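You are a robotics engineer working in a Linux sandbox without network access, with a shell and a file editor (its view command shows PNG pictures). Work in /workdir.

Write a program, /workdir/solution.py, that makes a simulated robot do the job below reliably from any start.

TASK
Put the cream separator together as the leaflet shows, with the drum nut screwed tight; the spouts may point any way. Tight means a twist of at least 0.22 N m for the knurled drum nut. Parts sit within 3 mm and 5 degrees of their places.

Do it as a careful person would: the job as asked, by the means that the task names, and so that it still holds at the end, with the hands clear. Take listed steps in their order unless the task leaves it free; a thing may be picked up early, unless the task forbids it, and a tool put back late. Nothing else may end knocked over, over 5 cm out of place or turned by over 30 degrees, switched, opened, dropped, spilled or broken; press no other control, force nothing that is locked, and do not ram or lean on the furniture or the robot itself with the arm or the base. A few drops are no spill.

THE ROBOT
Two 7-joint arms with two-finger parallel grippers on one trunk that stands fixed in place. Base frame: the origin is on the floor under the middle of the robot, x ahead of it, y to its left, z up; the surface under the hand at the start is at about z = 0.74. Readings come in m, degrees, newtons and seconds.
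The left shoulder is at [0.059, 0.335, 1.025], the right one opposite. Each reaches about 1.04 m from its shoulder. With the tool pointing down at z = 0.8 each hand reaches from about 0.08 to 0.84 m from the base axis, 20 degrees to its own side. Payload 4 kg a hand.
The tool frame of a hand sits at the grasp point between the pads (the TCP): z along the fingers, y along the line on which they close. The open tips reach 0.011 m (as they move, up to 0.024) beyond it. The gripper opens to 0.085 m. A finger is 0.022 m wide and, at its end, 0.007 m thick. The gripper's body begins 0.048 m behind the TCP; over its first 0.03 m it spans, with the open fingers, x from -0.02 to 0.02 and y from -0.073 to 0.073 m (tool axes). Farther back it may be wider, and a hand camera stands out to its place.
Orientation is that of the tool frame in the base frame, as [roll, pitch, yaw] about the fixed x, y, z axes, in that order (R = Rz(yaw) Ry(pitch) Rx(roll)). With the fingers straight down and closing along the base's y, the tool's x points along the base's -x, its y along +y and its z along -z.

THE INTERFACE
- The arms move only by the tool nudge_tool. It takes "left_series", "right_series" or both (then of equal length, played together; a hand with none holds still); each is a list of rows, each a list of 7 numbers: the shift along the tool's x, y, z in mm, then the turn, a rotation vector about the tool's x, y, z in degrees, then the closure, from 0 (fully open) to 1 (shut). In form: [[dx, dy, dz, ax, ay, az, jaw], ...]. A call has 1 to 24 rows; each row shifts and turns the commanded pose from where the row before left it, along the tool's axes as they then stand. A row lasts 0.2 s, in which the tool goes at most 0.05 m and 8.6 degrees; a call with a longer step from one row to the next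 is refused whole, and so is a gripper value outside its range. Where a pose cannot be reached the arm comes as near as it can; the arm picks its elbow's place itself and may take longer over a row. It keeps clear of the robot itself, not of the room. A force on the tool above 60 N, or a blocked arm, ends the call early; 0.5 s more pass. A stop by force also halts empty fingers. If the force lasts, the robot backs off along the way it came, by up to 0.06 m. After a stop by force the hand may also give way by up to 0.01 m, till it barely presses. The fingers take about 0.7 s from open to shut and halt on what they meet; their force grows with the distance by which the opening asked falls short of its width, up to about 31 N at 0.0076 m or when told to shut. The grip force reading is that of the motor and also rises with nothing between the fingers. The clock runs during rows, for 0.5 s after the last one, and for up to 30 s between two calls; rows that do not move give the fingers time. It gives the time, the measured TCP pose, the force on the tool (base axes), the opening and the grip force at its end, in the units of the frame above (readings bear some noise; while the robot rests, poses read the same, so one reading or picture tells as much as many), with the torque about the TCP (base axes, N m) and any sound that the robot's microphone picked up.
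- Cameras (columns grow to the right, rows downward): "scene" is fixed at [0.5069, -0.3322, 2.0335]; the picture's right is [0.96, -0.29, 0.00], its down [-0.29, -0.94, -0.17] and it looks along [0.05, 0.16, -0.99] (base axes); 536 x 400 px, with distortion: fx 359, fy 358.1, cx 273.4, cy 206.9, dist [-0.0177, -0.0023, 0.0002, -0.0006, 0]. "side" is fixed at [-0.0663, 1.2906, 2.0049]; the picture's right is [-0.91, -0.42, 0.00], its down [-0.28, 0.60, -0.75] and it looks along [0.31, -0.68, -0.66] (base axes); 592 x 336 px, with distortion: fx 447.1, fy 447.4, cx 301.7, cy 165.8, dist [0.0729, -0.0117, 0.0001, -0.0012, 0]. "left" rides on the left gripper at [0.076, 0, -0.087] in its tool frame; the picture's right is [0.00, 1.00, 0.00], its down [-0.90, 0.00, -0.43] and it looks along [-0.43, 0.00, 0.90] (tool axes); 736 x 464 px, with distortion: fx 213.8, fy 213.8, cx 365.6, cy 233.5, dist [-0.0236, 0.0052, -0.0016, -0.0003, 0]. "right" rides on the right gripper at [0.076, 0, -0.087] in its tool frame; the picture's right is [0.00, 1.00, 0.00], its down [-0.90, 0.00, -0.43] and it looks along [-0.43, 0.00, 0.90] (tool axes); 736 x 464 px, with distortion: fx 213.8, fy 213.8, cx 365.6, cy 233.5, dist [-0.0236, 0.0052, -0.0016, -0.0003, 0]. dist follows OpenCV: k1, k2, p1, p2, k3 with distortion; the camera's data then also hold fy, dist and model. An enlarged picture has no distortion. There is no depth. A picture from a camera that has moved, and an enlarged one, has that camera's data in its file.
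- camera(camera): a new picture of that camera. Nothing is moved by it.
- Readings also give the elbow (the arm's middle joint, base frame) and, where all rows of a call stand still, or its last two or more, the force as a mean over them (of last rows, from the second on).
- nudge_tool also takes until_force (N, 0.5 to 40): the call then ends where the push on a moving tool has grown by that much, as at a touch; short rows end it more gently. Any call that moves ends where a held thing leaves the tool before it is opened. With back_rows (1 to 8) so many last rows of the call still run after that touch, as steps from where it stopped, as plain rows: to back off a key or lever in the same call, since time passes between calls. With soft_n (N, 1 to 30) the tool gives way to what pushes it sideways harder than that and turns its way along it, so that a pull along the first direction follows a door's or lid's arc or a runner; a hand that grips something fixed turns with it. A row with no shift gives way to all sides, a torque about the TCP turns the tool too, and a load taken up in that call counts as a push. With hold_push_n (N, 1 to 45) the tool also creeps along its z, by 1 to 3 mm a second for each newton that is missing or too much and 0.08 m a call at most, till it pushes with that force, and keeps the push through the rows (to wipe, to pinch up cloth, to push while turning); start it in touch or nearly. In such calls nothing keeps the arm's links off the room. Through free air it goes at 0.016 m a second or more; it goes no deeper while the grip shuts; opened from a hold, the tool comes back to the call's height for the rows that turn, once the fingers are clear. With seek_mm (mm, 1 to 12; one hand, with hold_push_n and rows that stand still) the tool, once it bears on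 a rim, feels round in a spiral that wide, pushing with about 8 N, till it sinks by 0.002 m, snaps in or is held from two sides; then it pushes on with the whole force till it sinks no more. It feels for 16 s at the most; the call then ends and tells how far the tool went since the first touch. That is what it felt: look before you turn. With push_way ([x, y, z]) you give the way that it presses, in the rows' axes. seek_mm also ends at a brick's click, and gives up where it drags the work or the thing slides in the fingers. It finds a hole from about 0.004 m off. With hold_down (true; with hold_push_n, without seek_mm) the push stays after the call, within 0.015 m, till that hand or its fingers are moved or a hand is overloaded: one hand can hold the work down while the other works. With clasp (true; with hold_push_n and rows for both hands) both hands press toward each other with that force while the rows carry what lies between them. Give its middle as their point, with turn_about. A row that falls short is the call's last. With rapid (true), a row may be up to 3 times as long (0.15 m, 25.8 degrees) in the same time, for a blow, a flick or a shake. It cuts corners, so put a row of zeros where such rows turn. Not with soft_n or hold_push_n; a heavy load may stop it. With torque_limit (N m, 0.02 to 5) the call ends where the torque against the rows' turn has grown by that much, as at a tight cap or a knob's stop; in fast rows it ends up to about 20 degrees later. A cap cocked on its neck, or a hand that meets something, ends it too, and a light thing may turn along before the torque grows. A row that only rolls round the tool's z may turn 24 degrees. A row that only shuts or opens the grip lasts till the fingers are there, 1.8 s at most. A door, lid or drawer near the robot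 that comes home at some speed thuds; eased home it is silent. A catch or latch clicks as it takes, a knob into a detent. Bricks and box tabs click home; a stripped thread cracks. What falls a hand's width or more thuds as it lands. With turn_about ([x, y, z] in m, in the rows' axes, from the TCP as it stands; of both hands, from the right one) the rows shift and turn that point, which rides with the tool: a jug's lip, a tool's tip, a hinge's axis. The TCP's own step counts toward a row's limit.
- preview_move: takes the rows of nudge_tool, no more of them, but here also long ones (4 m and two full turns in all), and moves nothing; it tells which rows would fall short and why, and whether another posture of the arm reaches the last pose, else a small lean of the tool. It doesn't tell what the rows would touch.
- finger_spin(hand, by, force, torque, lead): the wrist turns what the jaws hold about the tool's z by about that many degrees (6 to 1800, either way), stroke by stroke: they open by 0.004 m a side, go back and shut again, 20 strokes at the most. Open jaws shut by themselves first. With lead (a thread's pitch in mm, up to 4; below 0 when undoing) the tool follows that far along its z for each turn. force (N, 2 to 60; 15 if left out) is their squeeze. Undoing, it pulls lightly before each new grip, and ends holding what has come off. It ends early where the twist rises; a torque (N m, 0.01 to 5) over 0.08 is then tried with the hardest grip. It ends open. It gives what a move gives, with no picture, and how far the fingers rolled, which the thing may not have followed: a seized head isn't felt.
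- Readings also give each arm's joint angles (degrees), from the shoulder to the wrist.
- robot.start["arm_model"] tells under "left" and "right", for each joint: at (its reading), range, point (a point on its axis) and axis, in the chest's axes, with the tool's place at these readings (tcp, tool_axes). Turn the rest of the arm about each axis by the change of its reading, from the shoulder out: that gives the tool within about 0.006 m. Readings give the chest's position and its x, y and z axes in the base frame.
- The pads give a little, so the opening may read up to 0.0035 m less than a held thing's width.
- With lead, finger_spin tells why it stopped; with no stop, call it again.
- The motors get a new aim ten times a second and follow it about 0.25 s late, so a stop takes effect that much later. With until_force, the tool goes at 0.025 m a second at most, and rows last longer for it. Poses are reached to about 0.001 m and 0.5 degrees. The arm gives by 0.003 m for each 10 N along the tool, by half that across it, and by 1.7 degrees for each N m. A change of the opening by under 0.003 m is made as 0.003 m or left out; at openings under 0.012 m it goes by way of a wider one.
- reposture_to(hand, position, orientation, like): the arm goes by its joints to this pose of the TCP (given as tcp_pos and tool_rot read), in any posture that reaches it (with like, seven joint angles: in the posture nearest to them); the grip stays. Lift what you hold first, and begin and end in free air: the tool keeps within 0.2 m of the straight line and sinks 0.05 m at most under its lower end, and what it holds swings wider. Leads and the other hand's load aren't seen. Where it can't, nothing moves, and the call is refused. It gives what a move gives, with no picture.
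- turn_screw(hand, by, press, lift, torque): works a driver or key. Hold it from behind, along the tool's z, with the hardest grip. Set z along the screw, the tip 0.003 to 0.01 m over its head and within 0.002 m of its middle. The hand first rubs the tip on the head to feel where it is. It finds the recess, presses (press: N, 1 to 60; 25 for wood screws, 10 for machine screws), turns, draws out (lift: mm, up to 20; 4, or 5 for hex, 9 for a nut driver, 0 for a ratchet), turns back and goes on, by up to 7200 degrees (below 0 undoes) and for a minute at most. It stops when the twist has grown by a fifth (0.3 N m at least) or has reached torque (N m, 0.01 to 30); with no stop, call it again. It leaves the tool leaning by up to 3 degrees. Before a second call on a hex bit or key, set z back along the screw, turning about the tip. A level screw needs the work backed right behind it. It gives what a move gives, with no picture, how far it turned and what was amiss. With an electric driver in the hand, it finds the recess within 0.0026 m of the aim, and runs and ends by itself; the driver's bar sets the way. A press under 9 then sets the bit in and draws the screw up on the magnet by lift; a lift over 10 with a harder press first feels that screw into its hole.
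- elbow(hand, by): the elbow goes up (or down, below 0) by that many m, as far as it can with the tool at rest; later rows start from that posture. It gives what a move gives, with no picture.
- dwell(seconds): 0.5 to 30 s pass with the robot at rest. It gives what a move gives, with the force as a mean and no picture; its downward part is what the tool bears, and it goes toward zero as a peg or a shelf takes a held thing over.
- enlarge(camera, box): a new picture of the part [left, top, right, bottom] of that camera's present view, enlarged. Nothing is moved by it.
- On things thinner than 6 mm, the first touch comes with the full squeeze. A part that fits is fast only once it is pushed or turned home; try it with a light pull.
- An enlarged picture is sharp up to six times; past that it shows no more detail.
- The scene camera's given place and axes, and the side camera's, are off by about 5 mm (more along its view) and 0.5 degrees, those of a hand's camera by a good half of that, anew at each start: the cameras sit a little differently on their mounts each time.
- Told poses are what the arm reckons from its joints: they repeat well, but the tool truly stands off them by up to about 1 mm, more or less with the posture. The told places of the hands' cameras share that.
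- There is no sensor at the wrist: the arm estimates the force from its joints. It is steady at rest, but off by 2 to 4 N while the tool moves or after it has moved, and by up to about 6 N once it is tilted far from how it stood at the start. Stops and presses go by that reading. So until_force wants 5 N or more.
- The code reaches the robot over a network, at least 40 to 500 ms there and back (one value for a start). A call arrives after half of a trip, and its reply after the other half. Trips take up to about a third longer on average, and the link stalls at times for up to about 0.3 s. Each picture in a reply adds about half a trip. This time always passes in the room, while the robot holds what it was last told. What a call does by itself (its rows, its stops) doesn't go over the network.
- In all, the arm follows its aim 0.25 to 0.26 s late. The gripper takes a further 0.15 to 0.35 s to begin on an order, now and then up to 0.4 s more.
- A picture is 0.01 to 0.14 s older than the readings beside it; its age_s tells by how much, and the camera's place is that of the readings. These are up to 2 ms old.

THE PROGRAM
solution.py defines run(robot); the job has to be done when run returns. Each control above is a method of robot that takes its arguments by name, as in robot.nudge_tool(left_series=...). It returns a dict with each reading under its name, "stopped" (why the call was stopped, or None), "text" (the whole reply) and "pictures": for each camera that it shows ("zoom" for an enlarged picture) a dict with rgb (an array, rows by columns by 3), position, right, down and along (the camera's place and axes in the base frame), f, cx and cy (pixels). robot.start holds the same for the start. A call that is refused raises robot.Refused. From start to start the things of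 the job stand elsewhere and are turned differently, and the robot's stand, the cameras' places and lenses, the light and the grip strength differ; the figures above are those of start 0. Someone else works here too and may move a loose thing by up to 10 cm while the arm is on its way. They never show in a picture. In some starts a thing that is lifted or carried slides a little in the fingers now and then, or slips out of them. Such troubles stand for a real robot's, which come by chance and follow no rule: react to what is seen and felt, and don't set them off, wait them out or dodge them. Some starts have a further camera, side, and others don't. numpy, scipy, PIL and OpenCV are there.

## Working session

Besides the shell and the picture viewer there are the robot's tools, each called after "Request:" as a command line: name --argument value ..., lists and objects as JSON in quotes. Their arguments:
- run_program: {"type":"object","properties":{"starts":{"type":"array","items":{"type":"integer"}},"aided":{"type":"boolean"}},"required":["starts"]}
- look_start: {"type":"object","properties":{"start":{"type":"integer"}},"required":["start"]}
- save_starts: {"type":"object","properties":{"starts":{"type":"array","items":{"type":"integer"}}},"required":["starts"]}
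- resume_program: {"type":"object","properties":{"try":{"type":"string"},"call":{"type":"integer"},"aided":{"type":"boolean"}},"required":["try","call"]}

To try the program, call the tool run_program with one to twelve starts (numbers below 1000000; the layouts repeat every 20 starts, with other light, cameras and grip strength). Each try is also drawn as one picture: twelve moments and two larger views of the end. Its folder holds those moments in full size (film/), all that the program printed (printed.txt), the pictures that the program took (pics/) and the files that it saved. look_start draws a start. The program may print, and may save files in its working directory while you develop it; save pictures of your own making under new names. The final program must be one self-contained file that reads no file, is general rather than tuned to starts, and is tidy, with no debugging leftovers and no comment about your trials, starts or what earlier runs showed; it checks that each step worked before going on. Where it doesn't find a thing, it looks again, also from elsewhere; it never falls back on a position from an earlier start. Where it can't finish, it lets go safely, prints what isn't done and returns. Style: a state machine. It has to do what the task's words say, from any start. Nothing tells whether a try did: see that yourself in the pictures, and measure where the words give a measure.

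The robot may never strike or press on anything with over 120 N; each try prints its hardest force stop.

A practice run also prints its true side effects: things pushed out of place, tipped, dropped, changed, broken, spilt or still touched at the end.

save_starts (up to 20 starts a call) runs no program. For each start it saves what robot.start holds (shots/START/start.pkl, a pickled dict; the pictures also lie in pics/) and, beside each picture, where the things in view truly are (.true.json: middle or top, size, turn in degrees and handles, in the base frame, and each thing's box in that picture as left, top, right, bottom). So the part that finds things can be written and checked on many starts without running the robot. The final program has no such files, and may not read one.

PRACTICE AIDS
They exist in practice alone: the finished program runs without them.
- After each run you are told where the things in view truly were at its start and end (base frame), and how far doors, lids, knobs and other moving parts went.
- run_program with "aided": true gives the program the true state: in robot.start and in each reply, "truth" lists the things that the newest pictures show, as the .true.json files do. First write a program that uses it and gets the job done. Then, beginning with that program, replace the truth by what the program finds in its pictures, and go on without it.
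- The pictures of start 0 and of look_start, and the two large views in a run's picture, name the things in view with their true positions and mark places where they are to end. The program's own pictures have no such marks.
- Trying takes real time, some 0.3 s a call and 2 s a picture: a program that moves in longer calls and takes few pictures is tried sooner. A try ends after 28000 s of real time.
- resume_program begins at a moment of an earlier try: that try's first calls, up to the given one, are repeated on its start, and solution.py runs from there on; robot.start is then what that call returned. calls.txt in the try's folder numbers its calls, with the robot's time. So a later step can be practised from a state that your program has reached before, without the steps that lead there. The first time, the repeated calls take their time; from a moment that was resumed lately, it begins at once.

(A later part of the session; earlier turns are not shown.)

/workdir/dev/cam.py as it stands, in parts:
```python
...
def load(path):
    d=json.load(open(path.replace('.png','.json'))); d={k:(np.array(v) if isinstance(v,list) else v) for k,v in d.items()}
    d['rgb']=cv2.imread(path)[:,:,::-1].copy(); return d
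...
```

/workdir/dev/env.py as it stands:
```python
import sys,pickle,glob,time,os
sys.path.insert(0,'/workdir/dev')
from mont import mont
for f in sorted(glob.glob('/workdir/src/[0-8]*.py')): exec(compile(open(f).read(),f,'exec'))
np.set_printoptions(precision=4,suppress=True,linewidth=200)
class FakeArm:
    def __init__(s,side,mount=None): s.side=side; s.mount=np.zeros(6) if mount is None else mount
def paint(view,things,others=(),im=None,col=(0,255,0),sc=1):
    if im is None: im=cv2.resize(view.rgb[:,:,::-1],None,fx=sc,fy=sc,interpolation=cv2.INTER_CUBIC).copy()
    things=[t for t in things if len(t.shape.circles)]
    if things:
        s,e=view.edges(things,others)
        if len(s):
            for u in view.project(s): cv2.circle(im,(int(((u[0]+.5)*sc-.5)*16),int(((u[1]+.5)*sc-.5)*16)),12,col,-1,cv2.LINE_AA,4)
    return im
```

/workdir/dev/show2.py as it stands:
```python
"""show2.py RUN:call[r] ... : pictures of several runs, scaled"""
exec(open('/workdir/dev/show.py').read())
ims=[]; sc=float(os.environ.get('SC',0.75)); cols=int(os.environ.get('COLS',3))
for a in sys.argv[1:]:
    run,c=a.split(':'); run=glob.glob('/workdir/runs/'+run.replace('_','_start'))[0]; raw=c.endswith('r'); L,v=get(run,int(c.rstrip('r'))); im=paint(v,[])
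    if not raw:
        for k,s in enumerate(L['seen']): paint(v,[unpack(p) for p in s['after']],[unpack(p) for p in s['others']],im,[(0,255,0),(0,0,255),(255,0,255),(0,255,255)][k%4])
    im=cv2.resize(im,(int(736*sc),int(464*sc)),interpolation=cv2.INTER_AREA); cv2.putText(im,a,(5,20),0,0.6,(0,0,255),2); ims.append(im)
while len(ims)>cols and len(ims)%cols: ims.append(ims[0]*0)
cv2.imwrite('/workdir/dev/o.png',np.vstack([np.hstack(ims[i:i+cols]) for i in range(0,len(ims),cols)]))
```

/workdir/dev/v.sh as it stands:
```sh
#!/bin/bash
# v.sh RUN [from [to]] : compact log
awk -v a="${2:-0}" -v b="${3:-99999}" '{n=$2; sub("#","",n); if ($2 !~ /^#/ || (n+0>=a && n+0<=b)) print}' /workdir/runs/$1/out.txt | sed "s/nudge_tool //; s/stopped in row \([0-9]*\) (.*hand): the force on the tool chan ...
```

Request:
run_program --starts '[72,73,74,75,76,77,78,79,80,81,82,83]'

```text
start 72: the program ran to its end; ended at 854 s after 451 calls; force stops 0; side effects: none; picture: runs/033_start72/film.png
truly, at the start (base frame, m): separator motor base middle [0.532, -0.275, 0.796], turned 3.0 degrees; drum base middle [0.384, -0.088, 0.787], turned -95.0 degrees; brass distributor middle [0.487, -0.134, 0.768], turned -91.0 degrees; cone disc middle [0.385, 0.191, 0.771], turned -84.0 degrees; cone disc middle [0.394, 0.104, 0.771], turned -84.0 degrees; cone disc middle [0.403, 0.016, 0.771], turned -84.0 degrees; cone disc middle [0.473, 0.2, 0.771], turned -84.0 degrees; cone disc middle [0.481, 0.113, 0.771], turned -84.0 degrees; cone disc middle [0.49, 0.025, 0.771], turned -84.0 degrees; cone disc middle [0.56, 0.209, 0.771], turned -84.0 degrees; cone disc middle [0.569, 0.122, 0.771], turned -84.0 degrees; blue parting cone middle [0.578, 0.034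, 0.776], turned -84.0 degrees; drum hood middle [0.38, -0.269, 0.774], turned 98.0 degrees; white skim spout middle [0.398, -0.627, 0.756], turned -32.0 degrees; yellow cream spout middle [0.625, -0.465, 0.756], turned 91.0 degrees; float chamber middle [0.59, -0.643, 0.774], turned -89.0 degrees
truly, at the end (base frame, m): separator motor base middle [0.532, -0.275, 0.796], turned 3.0 degrees; drum base middle [0.532, -0.275, 0.875], turned -91.0 degrees; brass distributor middle [0.533, -0.276, 0.869], turned -118.0 degrees; cone disc middle [0.533, -0.275, 0.879], turned -100.0 degrees; cone disc middle [0.533, -0.276, 0.867], turned -90.0 degrees; cone disc middle [0.533, -0.276, 0.856], turned -85.0 degrees; cone disc middle [0.533, -0.275, 0.871], turned -90.0 degrees; cone disc middle [0.533, -0.276, 0.86], turned -88.0 degrees; cone disc middle [0.533, -0.277, 0.852], turned -85.0 degrees; cone disc middle [0.533, -0.275, 0.875], turned -112.0 degrees; cone disc middle [0.533, -0.275, 0.864], turned -87.0 degrees; blue parting cone middle [0.533, -0.275, 0.888], turned -91.0 degrees; drum hood middle [0.533, -0.275, 0.875], turned 88.0 degrees; white skim spout middle [0.535, -0.305, 0.862], turned 3.0 degrees; yellow cream spout middle [0.557, -0.272, 0.888], turned 99.0 degrees; float chamber middle [0.534, -0.276, 0.932], turned -89.0 degrees
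stack 20

start 73: the program ran to its end; ended at 1013 s after 516 calls; force stops 0; side effects: none; picture: runs/033_start73/film.png
truly, at the start (base frame, m): separator motor base middle [0.535, -0.103, 0.796], turned -89.0 degrees; drum base middle [0.36, 0.055, 0.787], turned -90.0 degrees; brass distributor middle [0.376, -0.039, 0.768], turned 152.0 degrees; cone disc middle [0.364, 0.34, 0.771], turned -95.0 degrees; cone disc middle [0.357, 0.252, 0.771], turned -95.0 degrees; cone disc middle [0.35, 0.165, 0.771], turned -95.0 degrees; cone disc middle [0.452, 0.333, 0.771], turned -95.0 degrees; cone disc middle [0.445, 0.245, 0.771], turned -95.0 degrees; cone disc middle [0.438, 0.158, 0.771], turned -95.0 degrees; cone disc middle [0.54, 0.326, 0.771], turned -95.0 degrees; cone disc middle [0.532, 0.238, 0.771], turned -95.0 degrees; blue parting cone middle [0.525, 0.151, 0.776], turned -95.0 degrees; drum hood middle [0.359, -0.139, 0.774], turned 23.0 degrees; white skim spout middle [0.38, -0.411, 0.756], turned -177.0 degrees; yellow cream spout middle [0.659, -0.271, 0.756], turned 90.0 degrees; float chamber middle [0.531, -0.462, 0.774], turned -89.0 degrees
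truly, at the end (base frame, m): separator motor base middle [0.535, -0.103, 0.796], turned -89.0 degrees; drum base middle [0.535, -0.103, 0.875], turned -3.0 degrees; brass distributor middle [0.535, -0.103, 0.869], turned -130.0 degrees; cone disc middle [0.536, -0.104, 0.879], turned -35.0 degrees; cone disc middle [0.536, -0.103, 0.867], turned -7.0 degrees; cone disc middle [0.536, -0.103, 0.856], turned -7.0 degrees; cone disc middle [0.537, -0.103, 0.875], turned -86.0 degrees; cone disc middle [0.536, -0.103, 0.864], turned -12.0 degrees; cone disc middle [0.535, -0.103, 0.852], turned -13.0 degrees; cone disc middle [0.536, -0.103, 0.871], turned -12.0 degrees; cone disc middle [0.536, -0.103, 0.86], turned -20.0 degrees; blue parting cone middle [0.536, -0.104, 0.888], turned -11.0 degrees; drum hood middle [0.536, -0.103, 0.875], turned -148.0 degrees; white skim spout middle [0.535, -0.072, 0.862], turned 179.0 degrees; yellow cream spout middle [0.558, -0.1, 0.888], turned 95.0 degrees; float chamber middle [0.534, -0.102, 0.932], turned -91.0 degrees
stack 20 ['#155 the left  row 18 (left hand): the held thing left the tool; the comman', '#373 the drum nut is not on the spindle']

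start 74: the program ran to its end; ended at 909 s after 468 calls; force stops 0; side effects: none; picture: runs/033_start74/film.png
truly, at the start (base frame, m): separator motor base middle [0.48, -0.2, 0.796], turned -90.0 degrees; drum base middle [0.287, -0.073, 0.787], turned 11.0 degrees; brass distributor middle [0.38, -0.337, 0.768], turned 52.0 degrees; cone disc middle [0.298, 0.219, 0.771], turned -78.0 degrees; cone disc middle [0.316, 0.133, 0.771], turned -78.0 degrees; cone disc middle [0.335, 0.047, 0.771], turned -78.0 degrees; cone disc middle [0.384, 0.237, 0.771], turned -78.0 degrees; cone disc middle [0.402, 0.151, 0.771], turned -78.0 degrees; cone disc middle [0.421, 0.065, 0.771], turned -78.0 degrees; cone disc middle [0.47, 0.256, 0.771], turned -78.0 degrees; cone disc middle [0.488, 0.169, 0.771], turned -78.0 degrees; blue parting cone middle [0.507, 0.083, 0.776], turned -78.0 degrees; drum hood middle [0.324, -0.217, 0.774], turned 36.0 degrees; white skim spout middle [0.291, -0.545, 0.756], turned -17.0 degrees; yellow cream spout middle [0.53, -0.423, 0.756], turned 98.0 degrees; float chamber middle [0.49, -0.59, 0.774], turned -89.0 degrees
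truly, at the end (base frame, m): separator motor base middle [0.48, -0.2, 0.796], turned -90.0 degrees; drum base middle [0.48, -0.2, 0.875], turned -4.0 degrees; brass distributor middle [0.48, -0.199, 0.869], turned 42.0 degrees; cone disc middle [0.48, -0.199, 0.879], turned -95.0 degrees; cone disc middle [0.48, -0.198, 0.867], turned -89.0 degrees; cone disc middle [0.48, -0.199, 0.856], turned -85.0 degrees; cone disc middle [0.48, -0.198, 0.871], turned -88.0 degrees; cone disc middle [0.48, -0.198, 0.86], turned -86.0 degrees; cone disc middle [0.48, -0.198, 0.852], turned -86.0 degrees; cone disc middle [0.479, -0.199, 0.875], turned -113.0 degrees; cone disc middle [0.48, -0.198, 0.864], turned -87.0 degrees; blue parting cone middle [0.479, -0.199, 0.888], turned -89.0 degrees; drum hood middle [0.479, -0.2, 0.875], turned 28.0 degrees; white skim spout middle [0.475, -0.231, 0.862], turned -9.0 degrees; yellow cream spout middle [0.498, -0.187, 0.888], turned 125.0 degrees; float chamber middle [0.48, -0.2, 0.932], turned -86.0 degrees
stack 20

start 75: the program ran to its end; ended at 928 s after 469 calls; force stops 0; side effects: none; picture: runs/033_start75/film.png
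truly, at the start (base frame, m): separator motor base middle [0.763, -0.318, 0.796], turned -97.0 degrees; drum base middle [0.28, -0.08, 0.787], turned -78.0 degrees; brass distributor middle [0.417, -0.221, 0.768], turned 85.0 degrees; cone disc middle [0.326, 0.251, 0.771], turned -104.0 degrees; cone disc middle [0.305, 0.166, 0.771], turned -104.0 degrees; cone disc middle [0.284, 0.08, 0.771], turned -104.0 degrees; cone disc middle [0.411, 0.23, 0.771], turned -104.0 degrees; cone disc middle [0.39, 0.145, 0.771], turned -104.0 degrees; cone disc middle [0.369, 0.059, 0.771], turned -104.0 degrees; cone disc middle [0.496, 0.209, 0.771], turned -104.0 degrees; cone disc middle [0.475, 0.124, 0.771], turned -104.0 degrees; blue parting cone middle [0.455, 0.038, 0.776], turned -104.0 degrees; drum hood middle [0.307, -0.192, 0.774], turned -77.0 degrees; white skim spout middle [0.31, -0.537, 0.756], turned -8.0 degrees; yellow cream spout middle [0.506, -0.456, 0.756], turned 88.0 degrees; float chamber middle [0.537, -0.633, 0.774], turned -51.0 degrees
truly, at the end (base frame, m): separator motor base middle [0.763, -0.318, 0.796], turned -97.0 degrees; drum base middle [0.763, -0.318, 0.875], turned -11.0 degrees; brass distributor middle [0.762, -0.318, 0.869], turned 152.0 degrees; cone disc middle [0.762, -0.318, 0.879], turned -138.0 degrees; cone disc middle [0.762, -0.317, 0.875], turned -118.0 degrees; cone disc middle [0.762, -0.317, 0.867], turned -104.0 degrees; cone disc middle [0.762, -0.317, 0.871], turned -124.0 degrees; cone disc middle [0.762, -0.317, 0.864], turned -134.0 degrees; cone disc middle [0.762, -0.318, 0.856], turned -106.0 degrees; cone disc middle [0.762, -0.317, 0.86], turned -122.0 degrees; cone disc middle [0.761, -0.318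, 0.852], turned -121.0 degrees; blue parting cone middle [0.762, -0.317, 0.888], turned -120.0 degrees; drum hood middle [0.763, -0.317, 0.875], turned -53.0 degrees; white skim spout middle [0.733, -0.314, 0.862], turned -95.0 degrees; yellow cream spout middle [0.782, -0.331, 0.888], turned 52.0 degrees; float chamber middle [0.765, -0.317, 0.932], turned -48.0 degrees
stack 20 ['#222 the drum nut is not where it was']

start 76: the program ran to its end; ended at 1549 s after 581 calls; force stops 0; side effects: none; picture: runs/033_start76/film.png
truly, at the start (base frame, m): separator motor base middle [0.47, -0.239, 0.796], turned -93.0 degrees; drum base middle [0.301, -0.045, 0.787], turned -72.0 degrees; brass distributor middle [0.3, -0.15, 0.768], turned -90.0 degrees; cone disc middle [0.396, 0.273, 0.771], turned -100.0 degrees; cone disc middle [0.381, 0.186, 0.771], turned -100.0 degrees; cone disc middle [0.366, 0.1, 0.771], turned -100.0 degrees; cone disc middle [0.482, 0.258, 0.771], turned -100.0 degrees; cone disc middle [0.468, 0.172, 0.771], turned -100.0 degrees; cone disc middle [0.453, 0.085, 0.771], turned -100.0 degrees; cone disc middle [0.569, 0.244, 0.771], turned -100.0 degrees; cone disc middle [0.554, 0.157, 0.771], turned -100.0 degrees; blue parting cone middle [0.54, 0.07, 0.776], turned -100.0 degrees; drum hood middle [0.31, -0.291, 0.774], turned -45.0 degrees; white skim spout middle [0.32, -0.465, 0.756], turned -3.0 degrees; yellow cream spout middle [0.696, -0.317, 0.756], turned -22.0 degrees; float chamber middle [0.485, -0.548, 0.774], turned -89.0 degrees
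truly, at the end (base frame, m): separator motor base middle [0.47, -0.239, 0.796], turned -93.0 degrees; drum base middle [0.47, -0.239, 0.875], turned -97.0 degrees; brass distributor middle [0.471, -0.24, 0.869], turned -94.0 degrees; cone disc middle [0.472, -0.24, 0.879], turned -129.0 degrees; cone disc middle [0.471, -0.24, 0.867], turned -111.0 degrees; cone disc middle [0.471, -0.239, 0.856], turned -107.0 degrees; cone disc middle [0.471, -0.24, 0.875], turned -118.0 degrees; cone disc middle [0.471, -0.239, 0.864], turned -108.0 degrees; cone disc middle [0.471, -0.239, 0.852], turned -109.0 degrees; cone disc middle [0.472, -0.24, 0.871], turned -101.0 degrees; cone disc middle [0.471, -0.239, 0.86], turned -103.0 degrees; blue parting cone middle [0.472, -0.24, 0.888], turned -105.0 degrees; drum hood middle [0.471, -0.24, 0.875], turned -51.0 degrees; white skim spout middle [0.468, -0.27, 0.862], turned -2.0 degrees; yellow cream spout middle [0.462, -0.261, 0.888], turned -19.0 degrees; float chamber middle [0.469, -0.239, 0.932], turned -89.0 degrees
Not put together: bowl, tap. Last trouble: the bowl is not to be found.
stack 18 ['#433 the bowl is not to be found', '#468 the bowl is not to be found', '#506 the bowl is not to be found', '#541 the bowl is not to be found']

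start 77: the program ran to its end; ended at 951 s after 434 calls; force stops 0; side effects: none; picture: runs/033_start77/film.png
truly, at the start (base frame, m): separator motor base middle [0.48, -0.2, 0.796], turned -90.0 degrees; drum base middle [0.317, -0.048, 0.787], turned -108.0 degrees; brass distributor middle [0.282, -0.148, 0.768], turned -93.0 degrees; cone disc middle [0.282, 0.244, 0.771], turned -89.0 degrees; cone disc middle [0.283, 0.156, 0.771], turned -89.0 degrees; cone disc middle [0.284, 0.068, 0.771], turned -89.0 degrees; cone disc middle [0.37, 0.245, 0.771], turned -89.0 degrees; cone disc middle [0.371, 0.157, 0.771], turned -89.0 degrees; cone disc middle [0.372, 0.069, 0.771], turned -89.0 degrees; cone disc middle [0.458, 0.246, 0.771], turned -89.0 degrees; cone disc middle [0.459, 0.158, 0.771], turned -89.0 degrees; blue parting cone middle [0.46, 0.07, 0.776], turned -89.0 degrees; drum hood middle [0.292, -0.234, 0.774], turned 5.0 degrees; white skim spout middle [0.341, -0.484, 0.756], turned 170.0 degrees; yellow cream spout middle [0.539, -0.427, 0.756], turned 179.0 degrees; float chamber middle [0.542, -0.607, 0.774], turned 90.0 degrees
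truly, at the end (base frame, m): separator motor base middle [0.48, -0.2, 0.796], turned -90.0 degrees; drum base middle [0.48, -0.2, 0.875], turned -94.0 degrees; brass distributor middle [0.48, -0.2, 0.869], turned -97.0 degrees; cone disc middle [0.48, -0.201, 0.879], turned -121.0 degrees; cone disc middle [0.48, -0.2, 0.867], turned -99.0 degrees; cone disc middle [0.48, -0.2, 0.856], turned -96.0 degrees; cone disc middle [0.481, -0.2, 0.875], turned -94.0 degrees; cone disc middle [0.48, -0.201, 0.864], turned -95.0 degrees; cone disc middle [0.48, -0.2, 0.852], turned -95.0 degrees; cone disc middle [0.48, -0.2, 0.871], turned -95.0 degrees; cone disc middle [0.48, -0.2, 0.86], turned -94.0 degrees; blue parting cone middle [0.481, -0.2, 0.888], turned -93.0 degrees; drum hood middle [0.481, -0.2, 0.875], turned 2.0 degrees; white skim spout middle [0.487, -0.17, 0.862], turned 166.0 degrees; yellow cream spout middle [0.481, -0.175, 0.888], turned 176.0 degrees; float chamber middle [0.48, -0.197, 0.932], turned 101.0 degrees
stack 20

start 78: the program ran to its end; ended at 1000 s after 506 calls; force stops 0; side effects: none; picture: runs/033_start78/film.png
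truly, at the start (base frame, m): separator motor base middle [0.768, -0.138, 0.796], turned 19.0 degrees; drum base middle [0.353, 0.019, 0.787], turned -102.0 degrees; brass distributor middle [0.36, -0.163, 0.768], turned 126.0 degrees; cone disc middle [0.373, 0.348, 0.771], turned -100.0 degrees; cone disc middle [0.357, 0.261, 0.771], turned -100.0 degrees; cone disc middle [0.342, 0.175, 0.771], turned -100.0 degrees; cone disc middle [0.459, 0.332, 0.771], turned -100.0 degrees; cone disc middle [0.444, 0.246, 0.771], turned -100.0 degrees; cone disc middle [0.428, 0.159, 0.771], turned -100.0 degrees; cone disc middle [0.546, 0.317, 0.771], turned -100.0 degrees; cone disc middle [0.53, 0.23, 0.771], turned -100.0 degrees; blue parting cone middle [0.515, 0.143, 0.776], turned -100.0 degrees; drum hood middle [0.516, -0.192, 0.774], turned 6.0 degrees; white skim spout middle [0.377, -0.474, 0.756], turned -2.0 degrees; yellow cream spout middle [0.592, -0.356, 0.756], turned 88.0 degrees; float chamber middle [0.547, -0.52, 0.774], turned -102.0 degrees
truly, at the end (base frame, m): separator motor base middle [0.768, -0.138, 0.796], turned 19.0 degrees; drum base middle [0.768, -0.138, 0.875], turned -75.0 degrees; brass distributor middle [0.768, -0.138, 0.869], turned 159.0 degrees; cone disc middle [0.768, -0.138, 0.879], turned -134.0 degrees; cone disc middle [0.768, -0.138, 0.875], turned -108.0 degrees; cone disc middle [0.767, -0.138, 0.867], turned -111.0 degrees; cone disc middle [0.768, -0.138, 0.871], turned -102.0 degrees; cone disc middle [0.767, -0.138, 0.86], turned -111.0 degrees; cone disc middle [0.768, -0.137, 0.856], turned -98.0 degrees; cone disc middle [0.768, -0.138, 0.864], turned -103.0 degrees; cone disc middle [0.767, -0.138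, 0.852], turned -113.0 degrees; blue parting cone middle [0.769, -0.139, 0.888], turned -106.0 degrees; drum hood middle [0.768, -0.138, 0.875], turned 49.0 degrees; white skim spout middle [0.753, -0.164, 0.862], turned -31.0 degrees; yellow cream spout middle [0.787, -0.152, 0.888], turned 54.0 degrees; float chamber middle [0.769, -0.14, 0.932], turned -23.0 degrees
stack 20 ['#378 the skim spout is not where it was', '#391 the right  row 7 (right hand): the held thing left the tool; the comma']

start 79: the program ran to its end; ended at 813 s after 404 calls; force stops 0; side effects: none; picture: runs/033_start79/film.png
truly, at the start (base frame, m): separator motor base middle [0.527, -0.164, 0.796], turned -167.0 degrees; drum base middle [0.378, 0.049, 0.787], turned -84.0 degrees; brass distributor middle [0.327, -0.058, 0.768], turned 0.0 degrees; cone disc middle [0.372, 0.338, 0.771], turned -90.0 degrees; cone disc middle [0.372, 0.25, 0.771], turned -90.0 degrees; cone disc middle [0.372, 0.162, 0.771], turned -90.0 degrees; cone disc middle [0.46, 0.338, 0.771], turned -90.0 degrees; cone disc middle [0.46, 0.25, 0.771], turned -90.0 degrees; cone disc middle [0.46, 0.162, 0.771], turned -90.0 degrees; cone disc middle [0.548, 0.338, 0.771], turned -90.0 degrees; cone disc middle [0.548, 0.25, 0.771], turned -90.0 degrees; blue parting cone middle [0.548, 0.162, 0.776], turned -90.0 degrees; drum hood middle [0.325, -0.242, 0.774], turned 15.0 degrees; white skim spout middle [0.337, -0.507, 0.756], turned -30.0 degrees; yellow cream spout middle [0.784, -0.156, 0.756], turned 136.0 degrees; float chamber middle [0.554, -0.512, 0.774], turned -81.0 degrees
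truly, at the end (base frame, m): separator motor base middle [0.527, -0.164, 0.796], turned -167.0 degrees; drum base middle [0.527, -0.164, 0.875], turned -81.0 degrees; brass distributor middle [0.527, -0.164, 0.869], turned -4.0 degrees; cone disc middle [0.528, -0.164, 0.879], turned -114.0 degrees; cone disc middle [0.527, -0.164, 0.867], turned -95.0 degrees; cone disc middle [0.528, -0.164, 0.856], turned -96.0 degrees; cone disc middle [0.528, -0.164, 0.875], turned -93.0 degrees; cone disc middle [0.528, -0.164, 0.864], turned -106.0 degrees; cone disc middle [0.527, -0.164, 0.852], turned -95.0 degrees; cone disc middle [0.527, -0.164, 0.871], turned -74.0 degrees; cone disc middle [0.528, -0.163, 0.86], turned -94.0 degrees; blue parting cone middle [0.528, -0.165, 0.888], turned -93.0 degrees; drum hood middle [0.528, -0.165, 0.875], turned 11.0 degrees; white skim spout middle [0.511, -0.191, 0.862], turned -31.0 degrees; yellow cream spout middle [0.549, -0.156, 0.888], turned 113.0 degrees; float chamber middle [0.527, -0.166, 0.932], turned -80.0 degrees
stack 20

start 80: the program ran to its end; ended at 950 s after 471 calls; force stops 0; side effects: none; picture: runs/033_start80/film.png
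truly, at the start (base frame, m): separator motor base middle [0.581, -0.125, 0.796], turned -93.0 degrees; drum base middle [0.384, 0.034, 0.787], turned -67.0 degrees; brass distributor middle [0.514, 0.076, 0.768], turned 81.0 degrees; cone disc middle [0.375, 0.357, 0.771], turned -76.0 degrees; cone disc middle [0.396, 0.272, 0.771], turned -76.0 degrees; cone disc middle [0.417, 0.186, 0.771], turned -76.0 degrees; cone disc middle [0.461, 0.378, 0.771], turned -76.0 degrees; cone disc middle [0.481, 0.292, 0.771], turned -76.0 degrees; cone disc middle [0.502, 0.207, 0.771], turned -76.0 degrees; cone disc middle [0.546, 0.399, 0.771], turned -76.0 degrees; cone disc middle [0.567, 0.313, 0.771], turned -76.0 degrees; blue parting cone middle [0.588, 0.228, 0.776], turned -76.0 degrees; drum hood middle [0.37, -0.082, 0.774], turned -92.0 degrees; white skim spout middle [0.408, -0.544, 0.756], turned -18.0 degrees; yellow cream spout middle [0.643, -0.301, 0.756], turned 93.0 degrees; float chamber middle [0.613, -0.483, 0.774], turned -90.0 degrees
truly, at the end (base frame, m): separator motor base middle [0.581, -0.125, 0.796], turned -93.0 degrees; drum base middle [0.581, -0.125, 0.875], turned -97.0 degrees; brass distributor middle [0.581, -0.126, 0.869], turned 76.0 degrees; cone disc middle [0.581, -0.126, 0.875], turned -87.0 degrees; cone disc middle [0.581, -0.126, 0.864], turned -92.0 degrees; cone disc middle [0.58, -0.125, 0.856], turned -80.0 degrees; cone disc middle [0.58, -0.125, 0.871], turned -74.0 degrees; cone disc middle [0.581, -0.126, 0.86], turned -80.0 degrees; cone disc middle [0.581, -0.126, 0.852], turned -78.0 degrees; cone disc middle [0.58, -0.126, 0.879], turned -92.0 degrees; cone disc middle [0.581, -0.125, 0.867], turned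 -76.0 degrees; blue parting cone middle [0.581, -0.127, 0.888], turned -81.0 degrees; drum hood middle [0.58, -0.125, 0.875], turned -107.0 degrees; white skim spout middle [0.571, -0.153, 0.862], turned -19.0 degrees; yellow cream spout middle [0.605, -0.122, 0.888], turned 95.0 degrees; float chamber middle [0.581, -0.123, 0.932], turned -90.0 degrees
stack 20 ['#367 the right  row 6 (right hand): the held thing left the tool; the comma']

start 81: the program ran to its end; ended at 963 s after 451 calls; force stops 0; side effects: none; picture: runs/033_start81/film.png
truly, at the start (base frame, m): separator motor base middle [0.53, -0.05, 0.796], turned -90.0 degrees; drum base middle [0.419, 0.115, 0.787], turned 30.0 degrees; brass distributor middle [0.396, -0.217, 0.768], turned 97.0 degrees; cone disc middle [0.412, 0.431, 0.771], turned -84.0 degrees; cone disc middle [0.421, 0.343, 0.771], turned -84.0 degrees; cone disc middle [0.43, 0.255, 0.771], turned -84.0 degrees; cone disc middle [0.5, 0.439, 0.771], turned -84.0 degrees; cone disc middle [0.509, 0.352, 0.771], turned -84.0 degrees; cone disc middle [0.518, 0.264, 0.771], turned -84.0 degrees; cone disc middle [0.588, 0.448, 0.771], turned -84.0 degrees; cone disc middle [0.596, 0.361, 0.771], turned -84.0 degrees; blue parting cone middle [0.605, 0.273, 0.776], turned -84.0 degrees; drum hood middle [0.36, -0.008, 0.774], turned 179.0 degrees; white skim spout middle [0.337, -0.379, 0.756], turned 174.0 degrees; yellow cream spout middle [0.642, -0.275, 0.756], turned 74.0 degrees; float chamber middle [0.524, -0.484, 0.774], turned -55.0 degrees
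truly, at the end (base frame, m): separator motor base middle [0.53, -0.05, 0.796], turned -90.0 degrees; drum base middle [0.53, -0.05, 0.875], turned -4.0 degrees; brass distributor middle [0.53, -0.05, 0.869], turned 94.0 degrees; cone disc middle [0.531, -0.051, 0.875], turned -89.0 degrees; cone disc middle [0.53, -0.051, 0.864], turned -90.0 degrees; cone disc middle [0.53, -0.05, 0.856], turned -91.0 degrees; cone disc middle [0.53, -0.051, 0.871], turned -98.0 degrees; cone disc middle [0.53, -0.051, 0.86], turned -88.0 degrees; cone disc middle [0.53, -0.051, 0.852], turned -87.0 degrees; cone disc middle [0.53, -0.051, 0.879], turned -98.0 degrees; cone disc middle [0.53, -0.05, 0.867], turned -89.0 degrees; blue parting cone middle [0.531, -0.051, 0.888], turned -88.0 degrees; drum hood middle [0.53, -0.05, 0.875], turned 176.0 degrees; white skim spout middle [0.524, -0.02, 0.862], turned -169.0 degrees; yellow cream spout middle [0.553, -0.057, 0.888], turned 74.0 degrees; float chamber middle [0.53, -0.051, 0.932], turned -49.0 degrees
stack 20

start 82: the program ran to its end; ended at 781 s after 406 calls; force stops 0; side effects: none; picture: runs/033_start82/film.png
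truly, at the start (base frame, m): separator motor base middle [0.58, -0.15, 0.796], turned -90.0 degrees; drum base middle [0.377, -0.012, 0.787], turned -94.0 degrees; brass distributor middle [0.407, -0.099, 0.768], turned -92.0 degrees; cone disc middle [0.436, 0.281, 0.771], turned -61.0 degrees; cone disc middle [0.479, 0.204, 0.771], turned -61.0 degrees; cone disc middle [0.522, 0.127, 0.771], turned -61.0 degrees; cone disc middle [0.513, 0.323, 0.771], turned -61.0 degrees; cone disc middle [0.556, 0.246, 0.771], turned -61.0 degrees; cone disc middle [0.599, 0.169, 0.771], turned -61.0 degrees; cone disc middle [0.59, 0.366, 0.771], turned -61.0 degrees; cone disc middle [0.633, 0.289, 0.771], turned -61.0 degrees; blue parting cone middle [0.676, 0.212, 0.776], turned -61.0 degrees; drum hood middle [0.389, -0.225, 0.774], turned 105.0 degrees; white skim spout middle [0.399, -0.388, 0.756], turned 175.0 degrees; yellow cream spout middle [0.596, -0.33, 0.756], turned 91.0 degrees; float chamber middle [0.602, -0.482, 0.774], turned -95.0 degrees
truly, at the end (base frame, m): separator motor base middle [0.58, -0.15, 0.796], turned -90.0 degrees; drum base middle [0.58, -0.15, 0.875], turned -94.0 degrees; brass distributor middle [0.58, -0.149, 0.869], turned -91.0 degrees; cone disc middle [0.58, -0.149, 0.871], turned -64.0 degrees; cone disc middle [0.581, -0.15, 0.86], turned -66.0 degrees; cone disc middle [0.581, -0.15, 0.852], turned -64.0 degrees; cone disc middle [0.58, -0.149, 0.875], turned -75.0 degrees; cone disc middle [0.58, -0.149, 0.864], turned -61.0 degrees; cone disc middle [0.58, -0.149, 0.856], turned -79.0 degrees; cone disc middle [0.58, -0.149, 0.879], turned -63.0 degrees; cone disc middle [0.581, -0.149, 0.867], turned -83.0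 degrees; blue parting cone middle [0.58, -0.15, 0.888], turned -80.0 degrees; drum hood middle [0.581, -0.15, 0.875], turned 102.0 degrees; white skim spout middle [0.584, -0.119, 0.862], turned 171.0 degrees; yellow cream spout middle [0.6, -0.138, 0.888], turned 119.0 degrees; float chamber middle [0.58, -0.149, 0.932], turned -94.0 degrees
stack 20

start 83: the program ran to its end; ended at 1015 s after 443 calls; force stops 0; side effects: none; picture: runs/033_start83/film.png
truly, at the start (base frame, m): separator motor base middle [0.613, -0.205, 0.796], turned -5.0 degrees; drum base middle [0.444, -0.022, 0.787], turned -97.0 degrees; brass distributor middle [0.596, -0.38, 0.768], turned 150.0 degrees; cone disc middle [0.421, 0.282, 0.771], turned -86.0 degrees; cone disc middle [0.427, 0.194, 0.771], turned -86.0 degrees; cone disc middle [0.433, 0.106, 0.771], turned -86.0 degrees; cone disc middle [0.509, 0.288, 0.771], turned -86.0 degrees; cone disc middle [0.515, 0.2, 0.771], turned -86.0 degrees; cone disc middle [0.521, 0.112, 0.771], turned -86.0 degrees; cone disc middle [0.597, 0.294, 0.771], turned -86.0 degrees; cone disc middle [0.603, 0.206, 0.771], turned -86.0 degrees; blue parting cone middle [0.609, 0.118, 0.776], turned -86.0 degrees; drum hood middle [0.387, -0.281, 0.774], turned 107.0 degrees; white skim spout middle [0.393, -0.54, 0.756], turned 147.0 degrees; yellow cream spout middle [0.856, -0.594, 0.756], turned 34.0 degrees; float chamber middle [0.593, -0.643, 0.774], turned 102.0 degrees
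truly, at the end (base frame, m): separator motor base middle [0.613, -0.205, 0.796], turned -5.0 degrees; drum base middle [0.613, -0.205, 0.875], turned -99.0 degrees; brass distributor middle [0.614, -0.205, 0.869], turned 145.0 degrees; cone disc middle [0.614, -0.205, 0.879], turned -99.0 degrees; cone disc middle [0.614, -0.205, 0.867], turned -89.0 degrees; cone disc middle [0.615, -0.205, 0.856], turned -87.0 degrees; cone disc middle [0.614, -0.205, 0.875], turned -105.0 degrees; cone disc middle [0.614, -0.205, 0.864], turned -100.0 degrees; cone disc middle [0.614, -0.205, 0.852], turned -90.0 degrees; cone disc middle [0.614, -0.205, 0.871], turned -78.0 degrees; cone disc middle [0.614, -0.205, 0.86], turned -92.0 degrees; blue parting cone middle [0.614, -0.206, 0.888], turned -90.0 degrees; drum hood middle [0.614, -0.206, 0.875], turned 104.0 degrees; white skim spout middle [0.597, -0.178, 0.862], turned -148.0 degrees; yellow cream spout middle [0.625, -0.223, 0.888], turned 31.0 degrees; float chamber middle [0.613, -0.204, 0.932], turned 101.0 degrees
stack 20
```

```bash
cd /workdir; ls runs/033_start76 runs/033_start76/film; dev/v.sh 033_start76 0 26 | grep -v " \. " | cut -c1-900; dev/v.sh 033_start76 395 440 | cut -c1-170
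```

```text
runs/033_start76:
calls.txt
film
film.png
log.pkl
out.txt
pics
printed.txt
solution.py

runs/033_start76/film:
00_0s.png
01_45s.png
02_114s.png
03_188s.png
04_264s.png
05_367s.png
06_508s.png
07_698s.png
08_907s.png
09_1129s.png
10_1331s.png
11_1549s.png
 0.0 #0 == SURVEY 0 
 65.1 #25 missing ['bowl'] cpu 26.2
 65.1 #25 motor base [471 -237 740]; skim spout [329 -434 740]; cream spout [708 -294 740]; cone disc [382 187 763]; cone disc [468 172 763]; cone disc [555 157 763]; cone disc [396 273 763]; cone disc [367 100 763]; cone disc [483 258 763]; cone disc [569 244
 65.1 #25 == CHOOSE 1 
 65.1 #25 == TAKE 1 drum base at [302.4 -43.16 740.] tilt 0 right cost 0.24 lean 0 take 30 w16 h62 put 15
 887.1 #395 see tap 1 sup 0.89 n 50 [0.84 0.26 -2.95 -0.11 -0.23 0.48]
 890.3 #396 . r n=9 U8 p=[627.4 -174. 766.] f=[0.4 -0.3 6.] w=8.9 j=[0 59 -32 73 32 57 38] 
 892.4 #397 . r n=1 p=[627.2 -174. 765.9] f=[1.5 0. 0.] w=22.4 j=[0 59 -32 73 32 56 38] 
 893.6 #398 . r n=2 p=[627.3 -174.4 797.5] f=[0.1 -0.7 -0.2] w=22.4 j=[-1 57 -33 72 31 61 40] 
 893.6 #398 == CHOOSE 18 
 893.6 #398 == SEARCH 18 
 900.5 #399 . r n=21 p=[394.6 -238.1 1113.2] f=[0.8 -0.5 -0.3] w=22.4 j=[-8 6 -26 89 3 86 -18] 
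 907.3 #401 . r n=11 p=[445.9 -310.5 1113.4] f=[0.1 -0.3 0.8] w=22.4 j=[-22 12 -32 82 6 87 60] 
 916.4 #403 . r n=24 p=[443.9 -214.2 1113.8] f=[-0.4 -0.7 -0.5] w=22.4 j=[1 13 -20 80 5 88 -46] 
 919.4 #404 . r n=11 p=[444.9 -166.7 1113.5] f=[1.2 0.5 1.2] w=22.4 j=[12 15 -15 77 4 89 -96] 
 927.0 #406 . r n=12 p=[474.1 -221.2 996.2] f=[-0.4 -0.8 -0.8] w=22.4 j=[-4 21 -26 92 10 69 -24] 
 933.6 #408 . r n=12 p=[333.9 -291.9 983.6] f=[1.3 -0.2 0.] w=22.4 j=[-26 2 -34 118 1 61 62] 
 942.3 #410 . r n=24 p=[461.8 -375.5 983.5] f=[1.3 -0.8 -1.5] w=22.4 j=[-19 19 -17 97 6 67 -31] 
 944.9 #411 . r n=9 p=[523.6 -409.6 982.7] f=[0.9 0.1 0.3] w=22.4 j=[-16 26 -9 86 4 69 -64] 
 951.0 #413 . r n=16 p=[283.8 -480.9 983.1] f=[1.4 0.6 -0.6] w=22.4 j=[-44 -1 -10 120 0 60 35] 
 957.4 #415 . r n=16 p=[697. -284.3 982.1] f=[1.2 -1.1 0.] w=22.4 j=[-3 52 -24 39 18 91 43] 
 965.4 #417 . r n=24 p=[522.9 69.1 986.] f=[1. -0.3 0.1] w=22.4 j=[40 47 -2 46 1 89 -96] 
 966.7 #418 . r n=2 p=[517.6 107.7 985.5] f=[0.6 -0.9 0.] w=22.4 j=[44 49 0 41 -1 89 -108] 
 973.0 #420 . r n=12 p=[282.8 39.6 982.5] f=[1.9 -0.3 -0.9] w=22.4 j=[46 21 -18 93 8 66 -66] 
 981.5 #422 . r n=24 p=[590.6 -445.1 982.3] f=[1.5 0.4 -0.9] w=22.4 j=[-16 41 -7 59 4 88 32] 
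 982.9 #423 . r n=3 p=[675.2 -517.9 979.6] f=[1.3 -1. -0.9] w=22.4 j=[-19 52 -8 37 6 91 45] 
 989.7 #425 . r n=15 p=[329.3 -501.4 1130.9] f=[1.2 0.9 -0.3] w=22.4 j=[-28 1 4 90 0 89 3] 
 994.7 #426 . l n=20 p=[693.4 169.2 954.7] f=[0. 0.5 0.4] w=85.3 j=[10 46 6 55 -18 73 68] 
1002.0 #428 . l n=14 p=[473.2 299.1 984.4] f=[0.6 -0.3 0.1] w=85.3 j=[26 19 29 98 -10 66 6] 
1009.1 #430 . l n=13 p=[332.9 229.4 983.4] f=[1.1 0.3 0.1] w=85.3 j=[50 2 31 117 -1 61 -88] 
1017.2 #432 . l n=24 p=[702.3 367.5 983.4] f=[-0.2 -0.9 0.2] w=85.3 j=[0 52 10 38 -8 92 66] 
1017.2 #433 == RECOVER 18 
1017.2 #433 TROUBLE 4 the bowl is not to be found
1021.8 #434 . l n=1 p=[702. 367.2 983.5] f=[-0.2 -0.8 0.1] w=85.3 j=[0 51 10 38 -8 91 66] 
1023.2 #435 . l n=3 p=[701.9 368. 1013.] f=[0.9 -0.5 0.4] w=85.3 j=[-1 52 10 32 -8 97 66] 
1023.2 #435 == SEARCH 18 
1027.9 #436 . l n=19 p=[428.2 -119.6 1087.5] f=[-0.3 0.7 0.7] w=85.3 j=[49 27 2 66 -7 74 24] 
1036.3 #438 . l n=19 p=[330.3 500.2 1132.2] f=[0.1 -0.2 -0.4] w=85.3 j=[4 0 37 91 0 89 3] 
1039.3 #439 . r n=10 p=[396.6 -238.3 1113.3] f=[1.1 -0.8 -0.6] w=22.4 j=[-2 6 -19 88 2 86 -18] 
```

View /workdir/runs/033_start76/film.png

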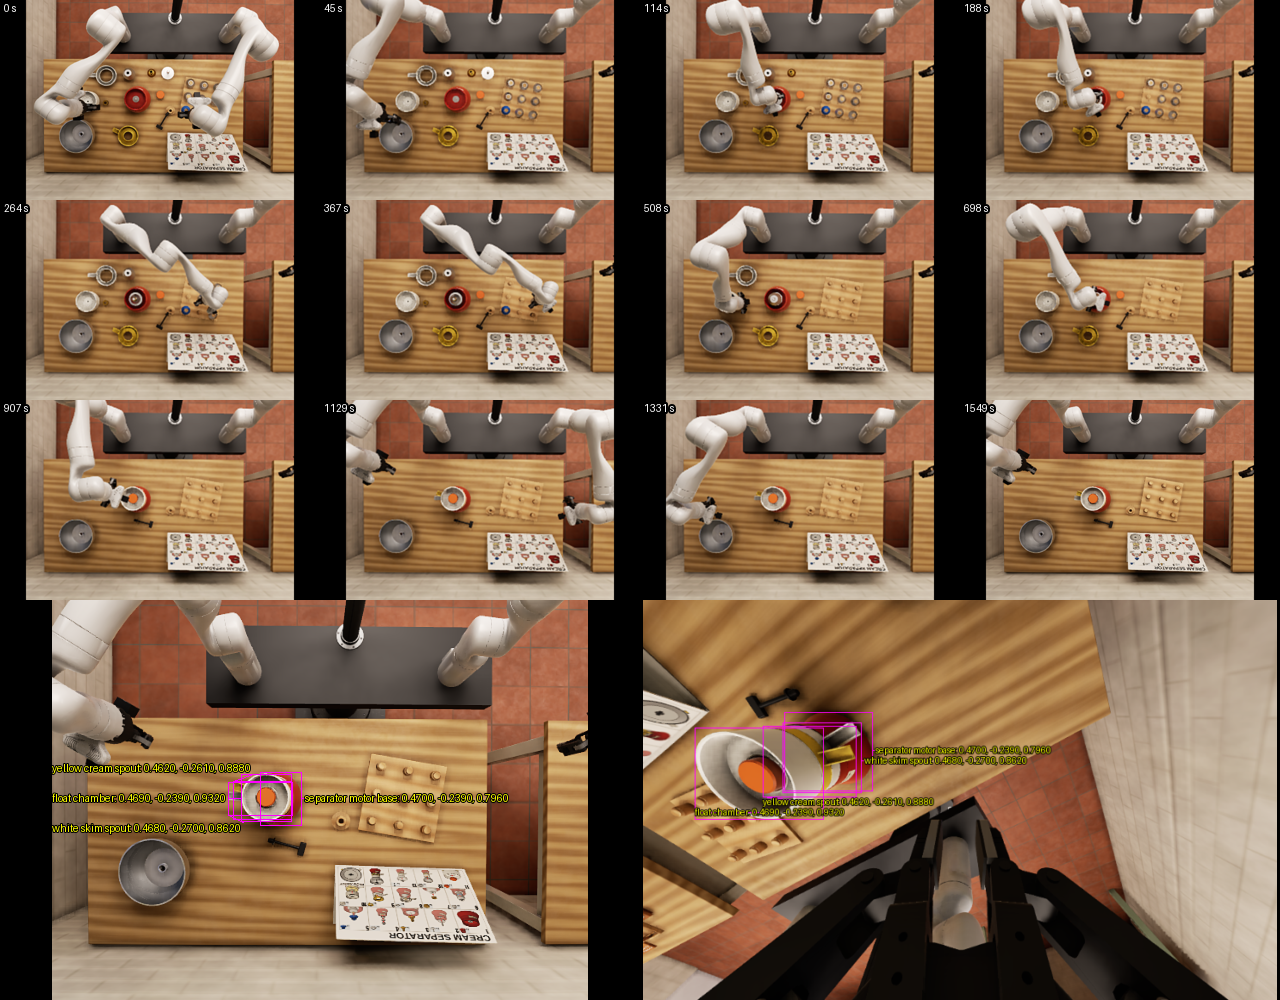

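```bash
cd /workdir && cat dev/show.py; cat dev/t21.py; cat dev/t14.py; python3 - <<'E'
import pickle
L=pickle.load(open('runs/033_start76/log.pkl','rb'))['views']
print([(v['call'],v['side'][0]) for v in L[:11]])
E
SC=0.6 COLS=3 python3 dev/show2.py 033_76:14r 033_76:16r 033_76:25r 033_76:412r 033_76:424r 033_76:416r
```

```text
"""show.py RUN call [call...] : pictures with the fitted edges"""
exec(open('/workdir/dev/env.py').read())
SH={s.name:s for s in [*ORDER,STAND,PEG,LEAFLET]}
SH["rack"]=PEG
def unpack(p): return Thing(SH[p[0]],p[1],p[2])
def load_view(run,L):
    fs=sorted(glob.glob(f'{run}/pics/*_zoom.png'),key=lambda f:int(os.path.basename(f).split('_')[0])) 
    first=min(v['call'] for v in LOG[run]['views']); 
    idx=[v['call'] for v in LOG[run]['views']].index(L['call'])
    f=fs[idx+len(fs)-len(LOG[run]['views'])]
    rgb=cv2.imread(f)[:,:,::-1].copy(); p,a,fo,c=L['told']
    pic=dict(rgb=rgb,position=p,right=a[0],down=a[1],along=a[2],f=fo,cx=c[0],cy=c[1])
    tp,ta,w=L['tool']; pads,front,_=hand_boxes(w)
    return View(pic,FakeArm(L['side'],L['mount']),[tp+box_points(lo-MM,hi+MM,1.0)@ta.T for lo,hi in (*pads,*front)])
class _Logs(dict):
    def __missing__(s,run): s[run]=pickle.load(open(run+'/log.pkl','rb')); return s[run]
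LOG=_Logs()
def get(run,call): 
    L=[v for v in LOG[run]['views'] if v['call']==call][0]; return L,load_view(run,L)
if __file__.endswith('show.py'):
    run=sys.argv[1]; ims=[]
    for c in sys.argv[2:]:
        raw=c.endswith('r'); L,v=get(run,int(c.rstrip('r'))); im=paint(v,[])
        if not raw:
            for k,s in enumerate(L['seen']):
                paint(v,[unpack(p) for p in s['after']],[unpack(p) for p in s['others']],im,[(0,255,0),(0,0,255),(255,0,255),(0,255,255)][k%4])
        cv2.putText(im,c,(5,20),0,0.7,(0,0,255),2); ims.append(im)
    while len(ims)>1 and len(ims)%2: ims.append(ims[0]*0)
    out=np.vstack([np.hstack(ims[i:i+2]) for i in range(0,len(ims),2)])
    cv2.imwrite('/workdir/dev/o.png',out)
"""t21.py RUN:call:shape ... : general detection on recorded views"""
exec(open('/workdir/dev/show.py').read())
ims=[]; sc=float(os.environ.get('SC',0.55)); cols=int(os.environ.get('COLS',4))
for a in sys.argv[1:]:
    run,c,name=a.split(':'); run=glob.glob('/workdir/runs/'+run.replace('_','_start'))[0]; L,v=get(run,int(c)); shape=globals()[name]
    d=[s for n,s in LOG[run]['snaps'] if s['calls']<=int(c)][-1]; v.arm.wood=d['arms'][HANDS.index(L['side'])][1]
    others=[unpack(p) for k in ('stack','loose','fixed') for p in d[k] if k!='loose' or (p[0]!=shape.name or (shape is DISC and p[1][2]>0.76))]
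    t=time.time(); S=sight_anyhow(v,shape,others,Terrain(others,d['walls'])); t=time.time()-t
    print(a,'%.1fs'%t,len(S),' | '.join('%s low %.0f tilt %.0f %.2f/%d'%(np.round(s.thing.middle[:2]*1e3).astype(int),(s.thing.lowest-TABLE)*1e3,s.thing.tilt,s.support,s.count) for s in S[:4]))
    im=paint(v,[])
    for s,col in list(zip(S[:1],[(0,255,0)]))[::-1]: paint(v,[s.thing],[],im,col)
    im=cv2.resize(im,(int(736*sc),int(464*sc)),interpolation=cv2.INTER_AREA); cv2.putText(im,a,(5,20),0,0.5,(0,0,255),1); ims.append(im)
while len(ims)>cols and len(ims)%cols: ims.append(ims[0]*0)
cv2.imwrite('/workdir/dev/o.png',np.vstack([np.hstack(ims[i:i+cols]) for i in range(0,len(ims),cols)]))
"""t14.py RUNS : replay the detection of surveys"""
exec(open('/workdir/dev/show.py').read())
from multiprocessing import Pool
def one(run):
    cv2.setNumThreads(1)
    d=[s for n,s in LOG[run]['snaps'] if n=='CHOOSE'][0]; arms={h:FakeArm(h) for h in HANDS}; plans=[]
    for L in LOG[run]['views'][:10]:
        v=load_view(run,L); v.arm=arms[L['side']]; v.arm.wood=d['arms'][HANDS.index(L['side'])][1]; plans.append(Plan(v))
    shapes=[s for s in dict.fromkeys([*ORDER,STAND]) if s is not TAP]
    S=[g for p in plans for s in shapes for g in sight_round_things(p,s,[PEG_SHELF if s in(DISC,PARTING_CONE) else 0.0])]
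    G=sort_out(S); kept={id(g) for gr in G for g in gr}
    fl=[g for g in S if g.thing.shape is FLOAT and id(g) in kept]
    stray=[g for g in S if id(g) not in kept and all(apart(g.thing,gr[0].thing)>0.7*(g.thing.shape.radius+gr[0].thing.shape.radius) for gr in G)]
    rival=max([(sum(merit(g) for g in S if id(g) not in kept and g.thing.shape is s and apart(g.thing,gr[0].thing)<0.05)/sum(map(merit,gr)),s.name,gr[0].thing.shape.name) for gr in G for s in shapes])
    weak=sorted((sum(map(merit,gr)),len(gr),gr[0].thing.shape.name) for gr in G)[:3]
    return '%s n=%d weak %s rival %.2f %s/%s stray %s float %s'%(run[5:],len(G),['%s %d:%.0f'%(n,k,m) for m,k,n in weak],*rival,['%s %.0f'%(g.thing.shape.name,merit(g)) for g in stray],[round(g.support,2) for g in fl])
with Pool(8) as P:
    for l in P.imap(one,sys.argv[1:]): print(l)
[(4, 'l'), (6, 'l'), (8, 'l'), (11, 'l'), (14, 'r'), (16, 'r'), (18, 'r'), (20, 'r'), (22, 'r'), (25, 'r'), (27, 'r')]
```

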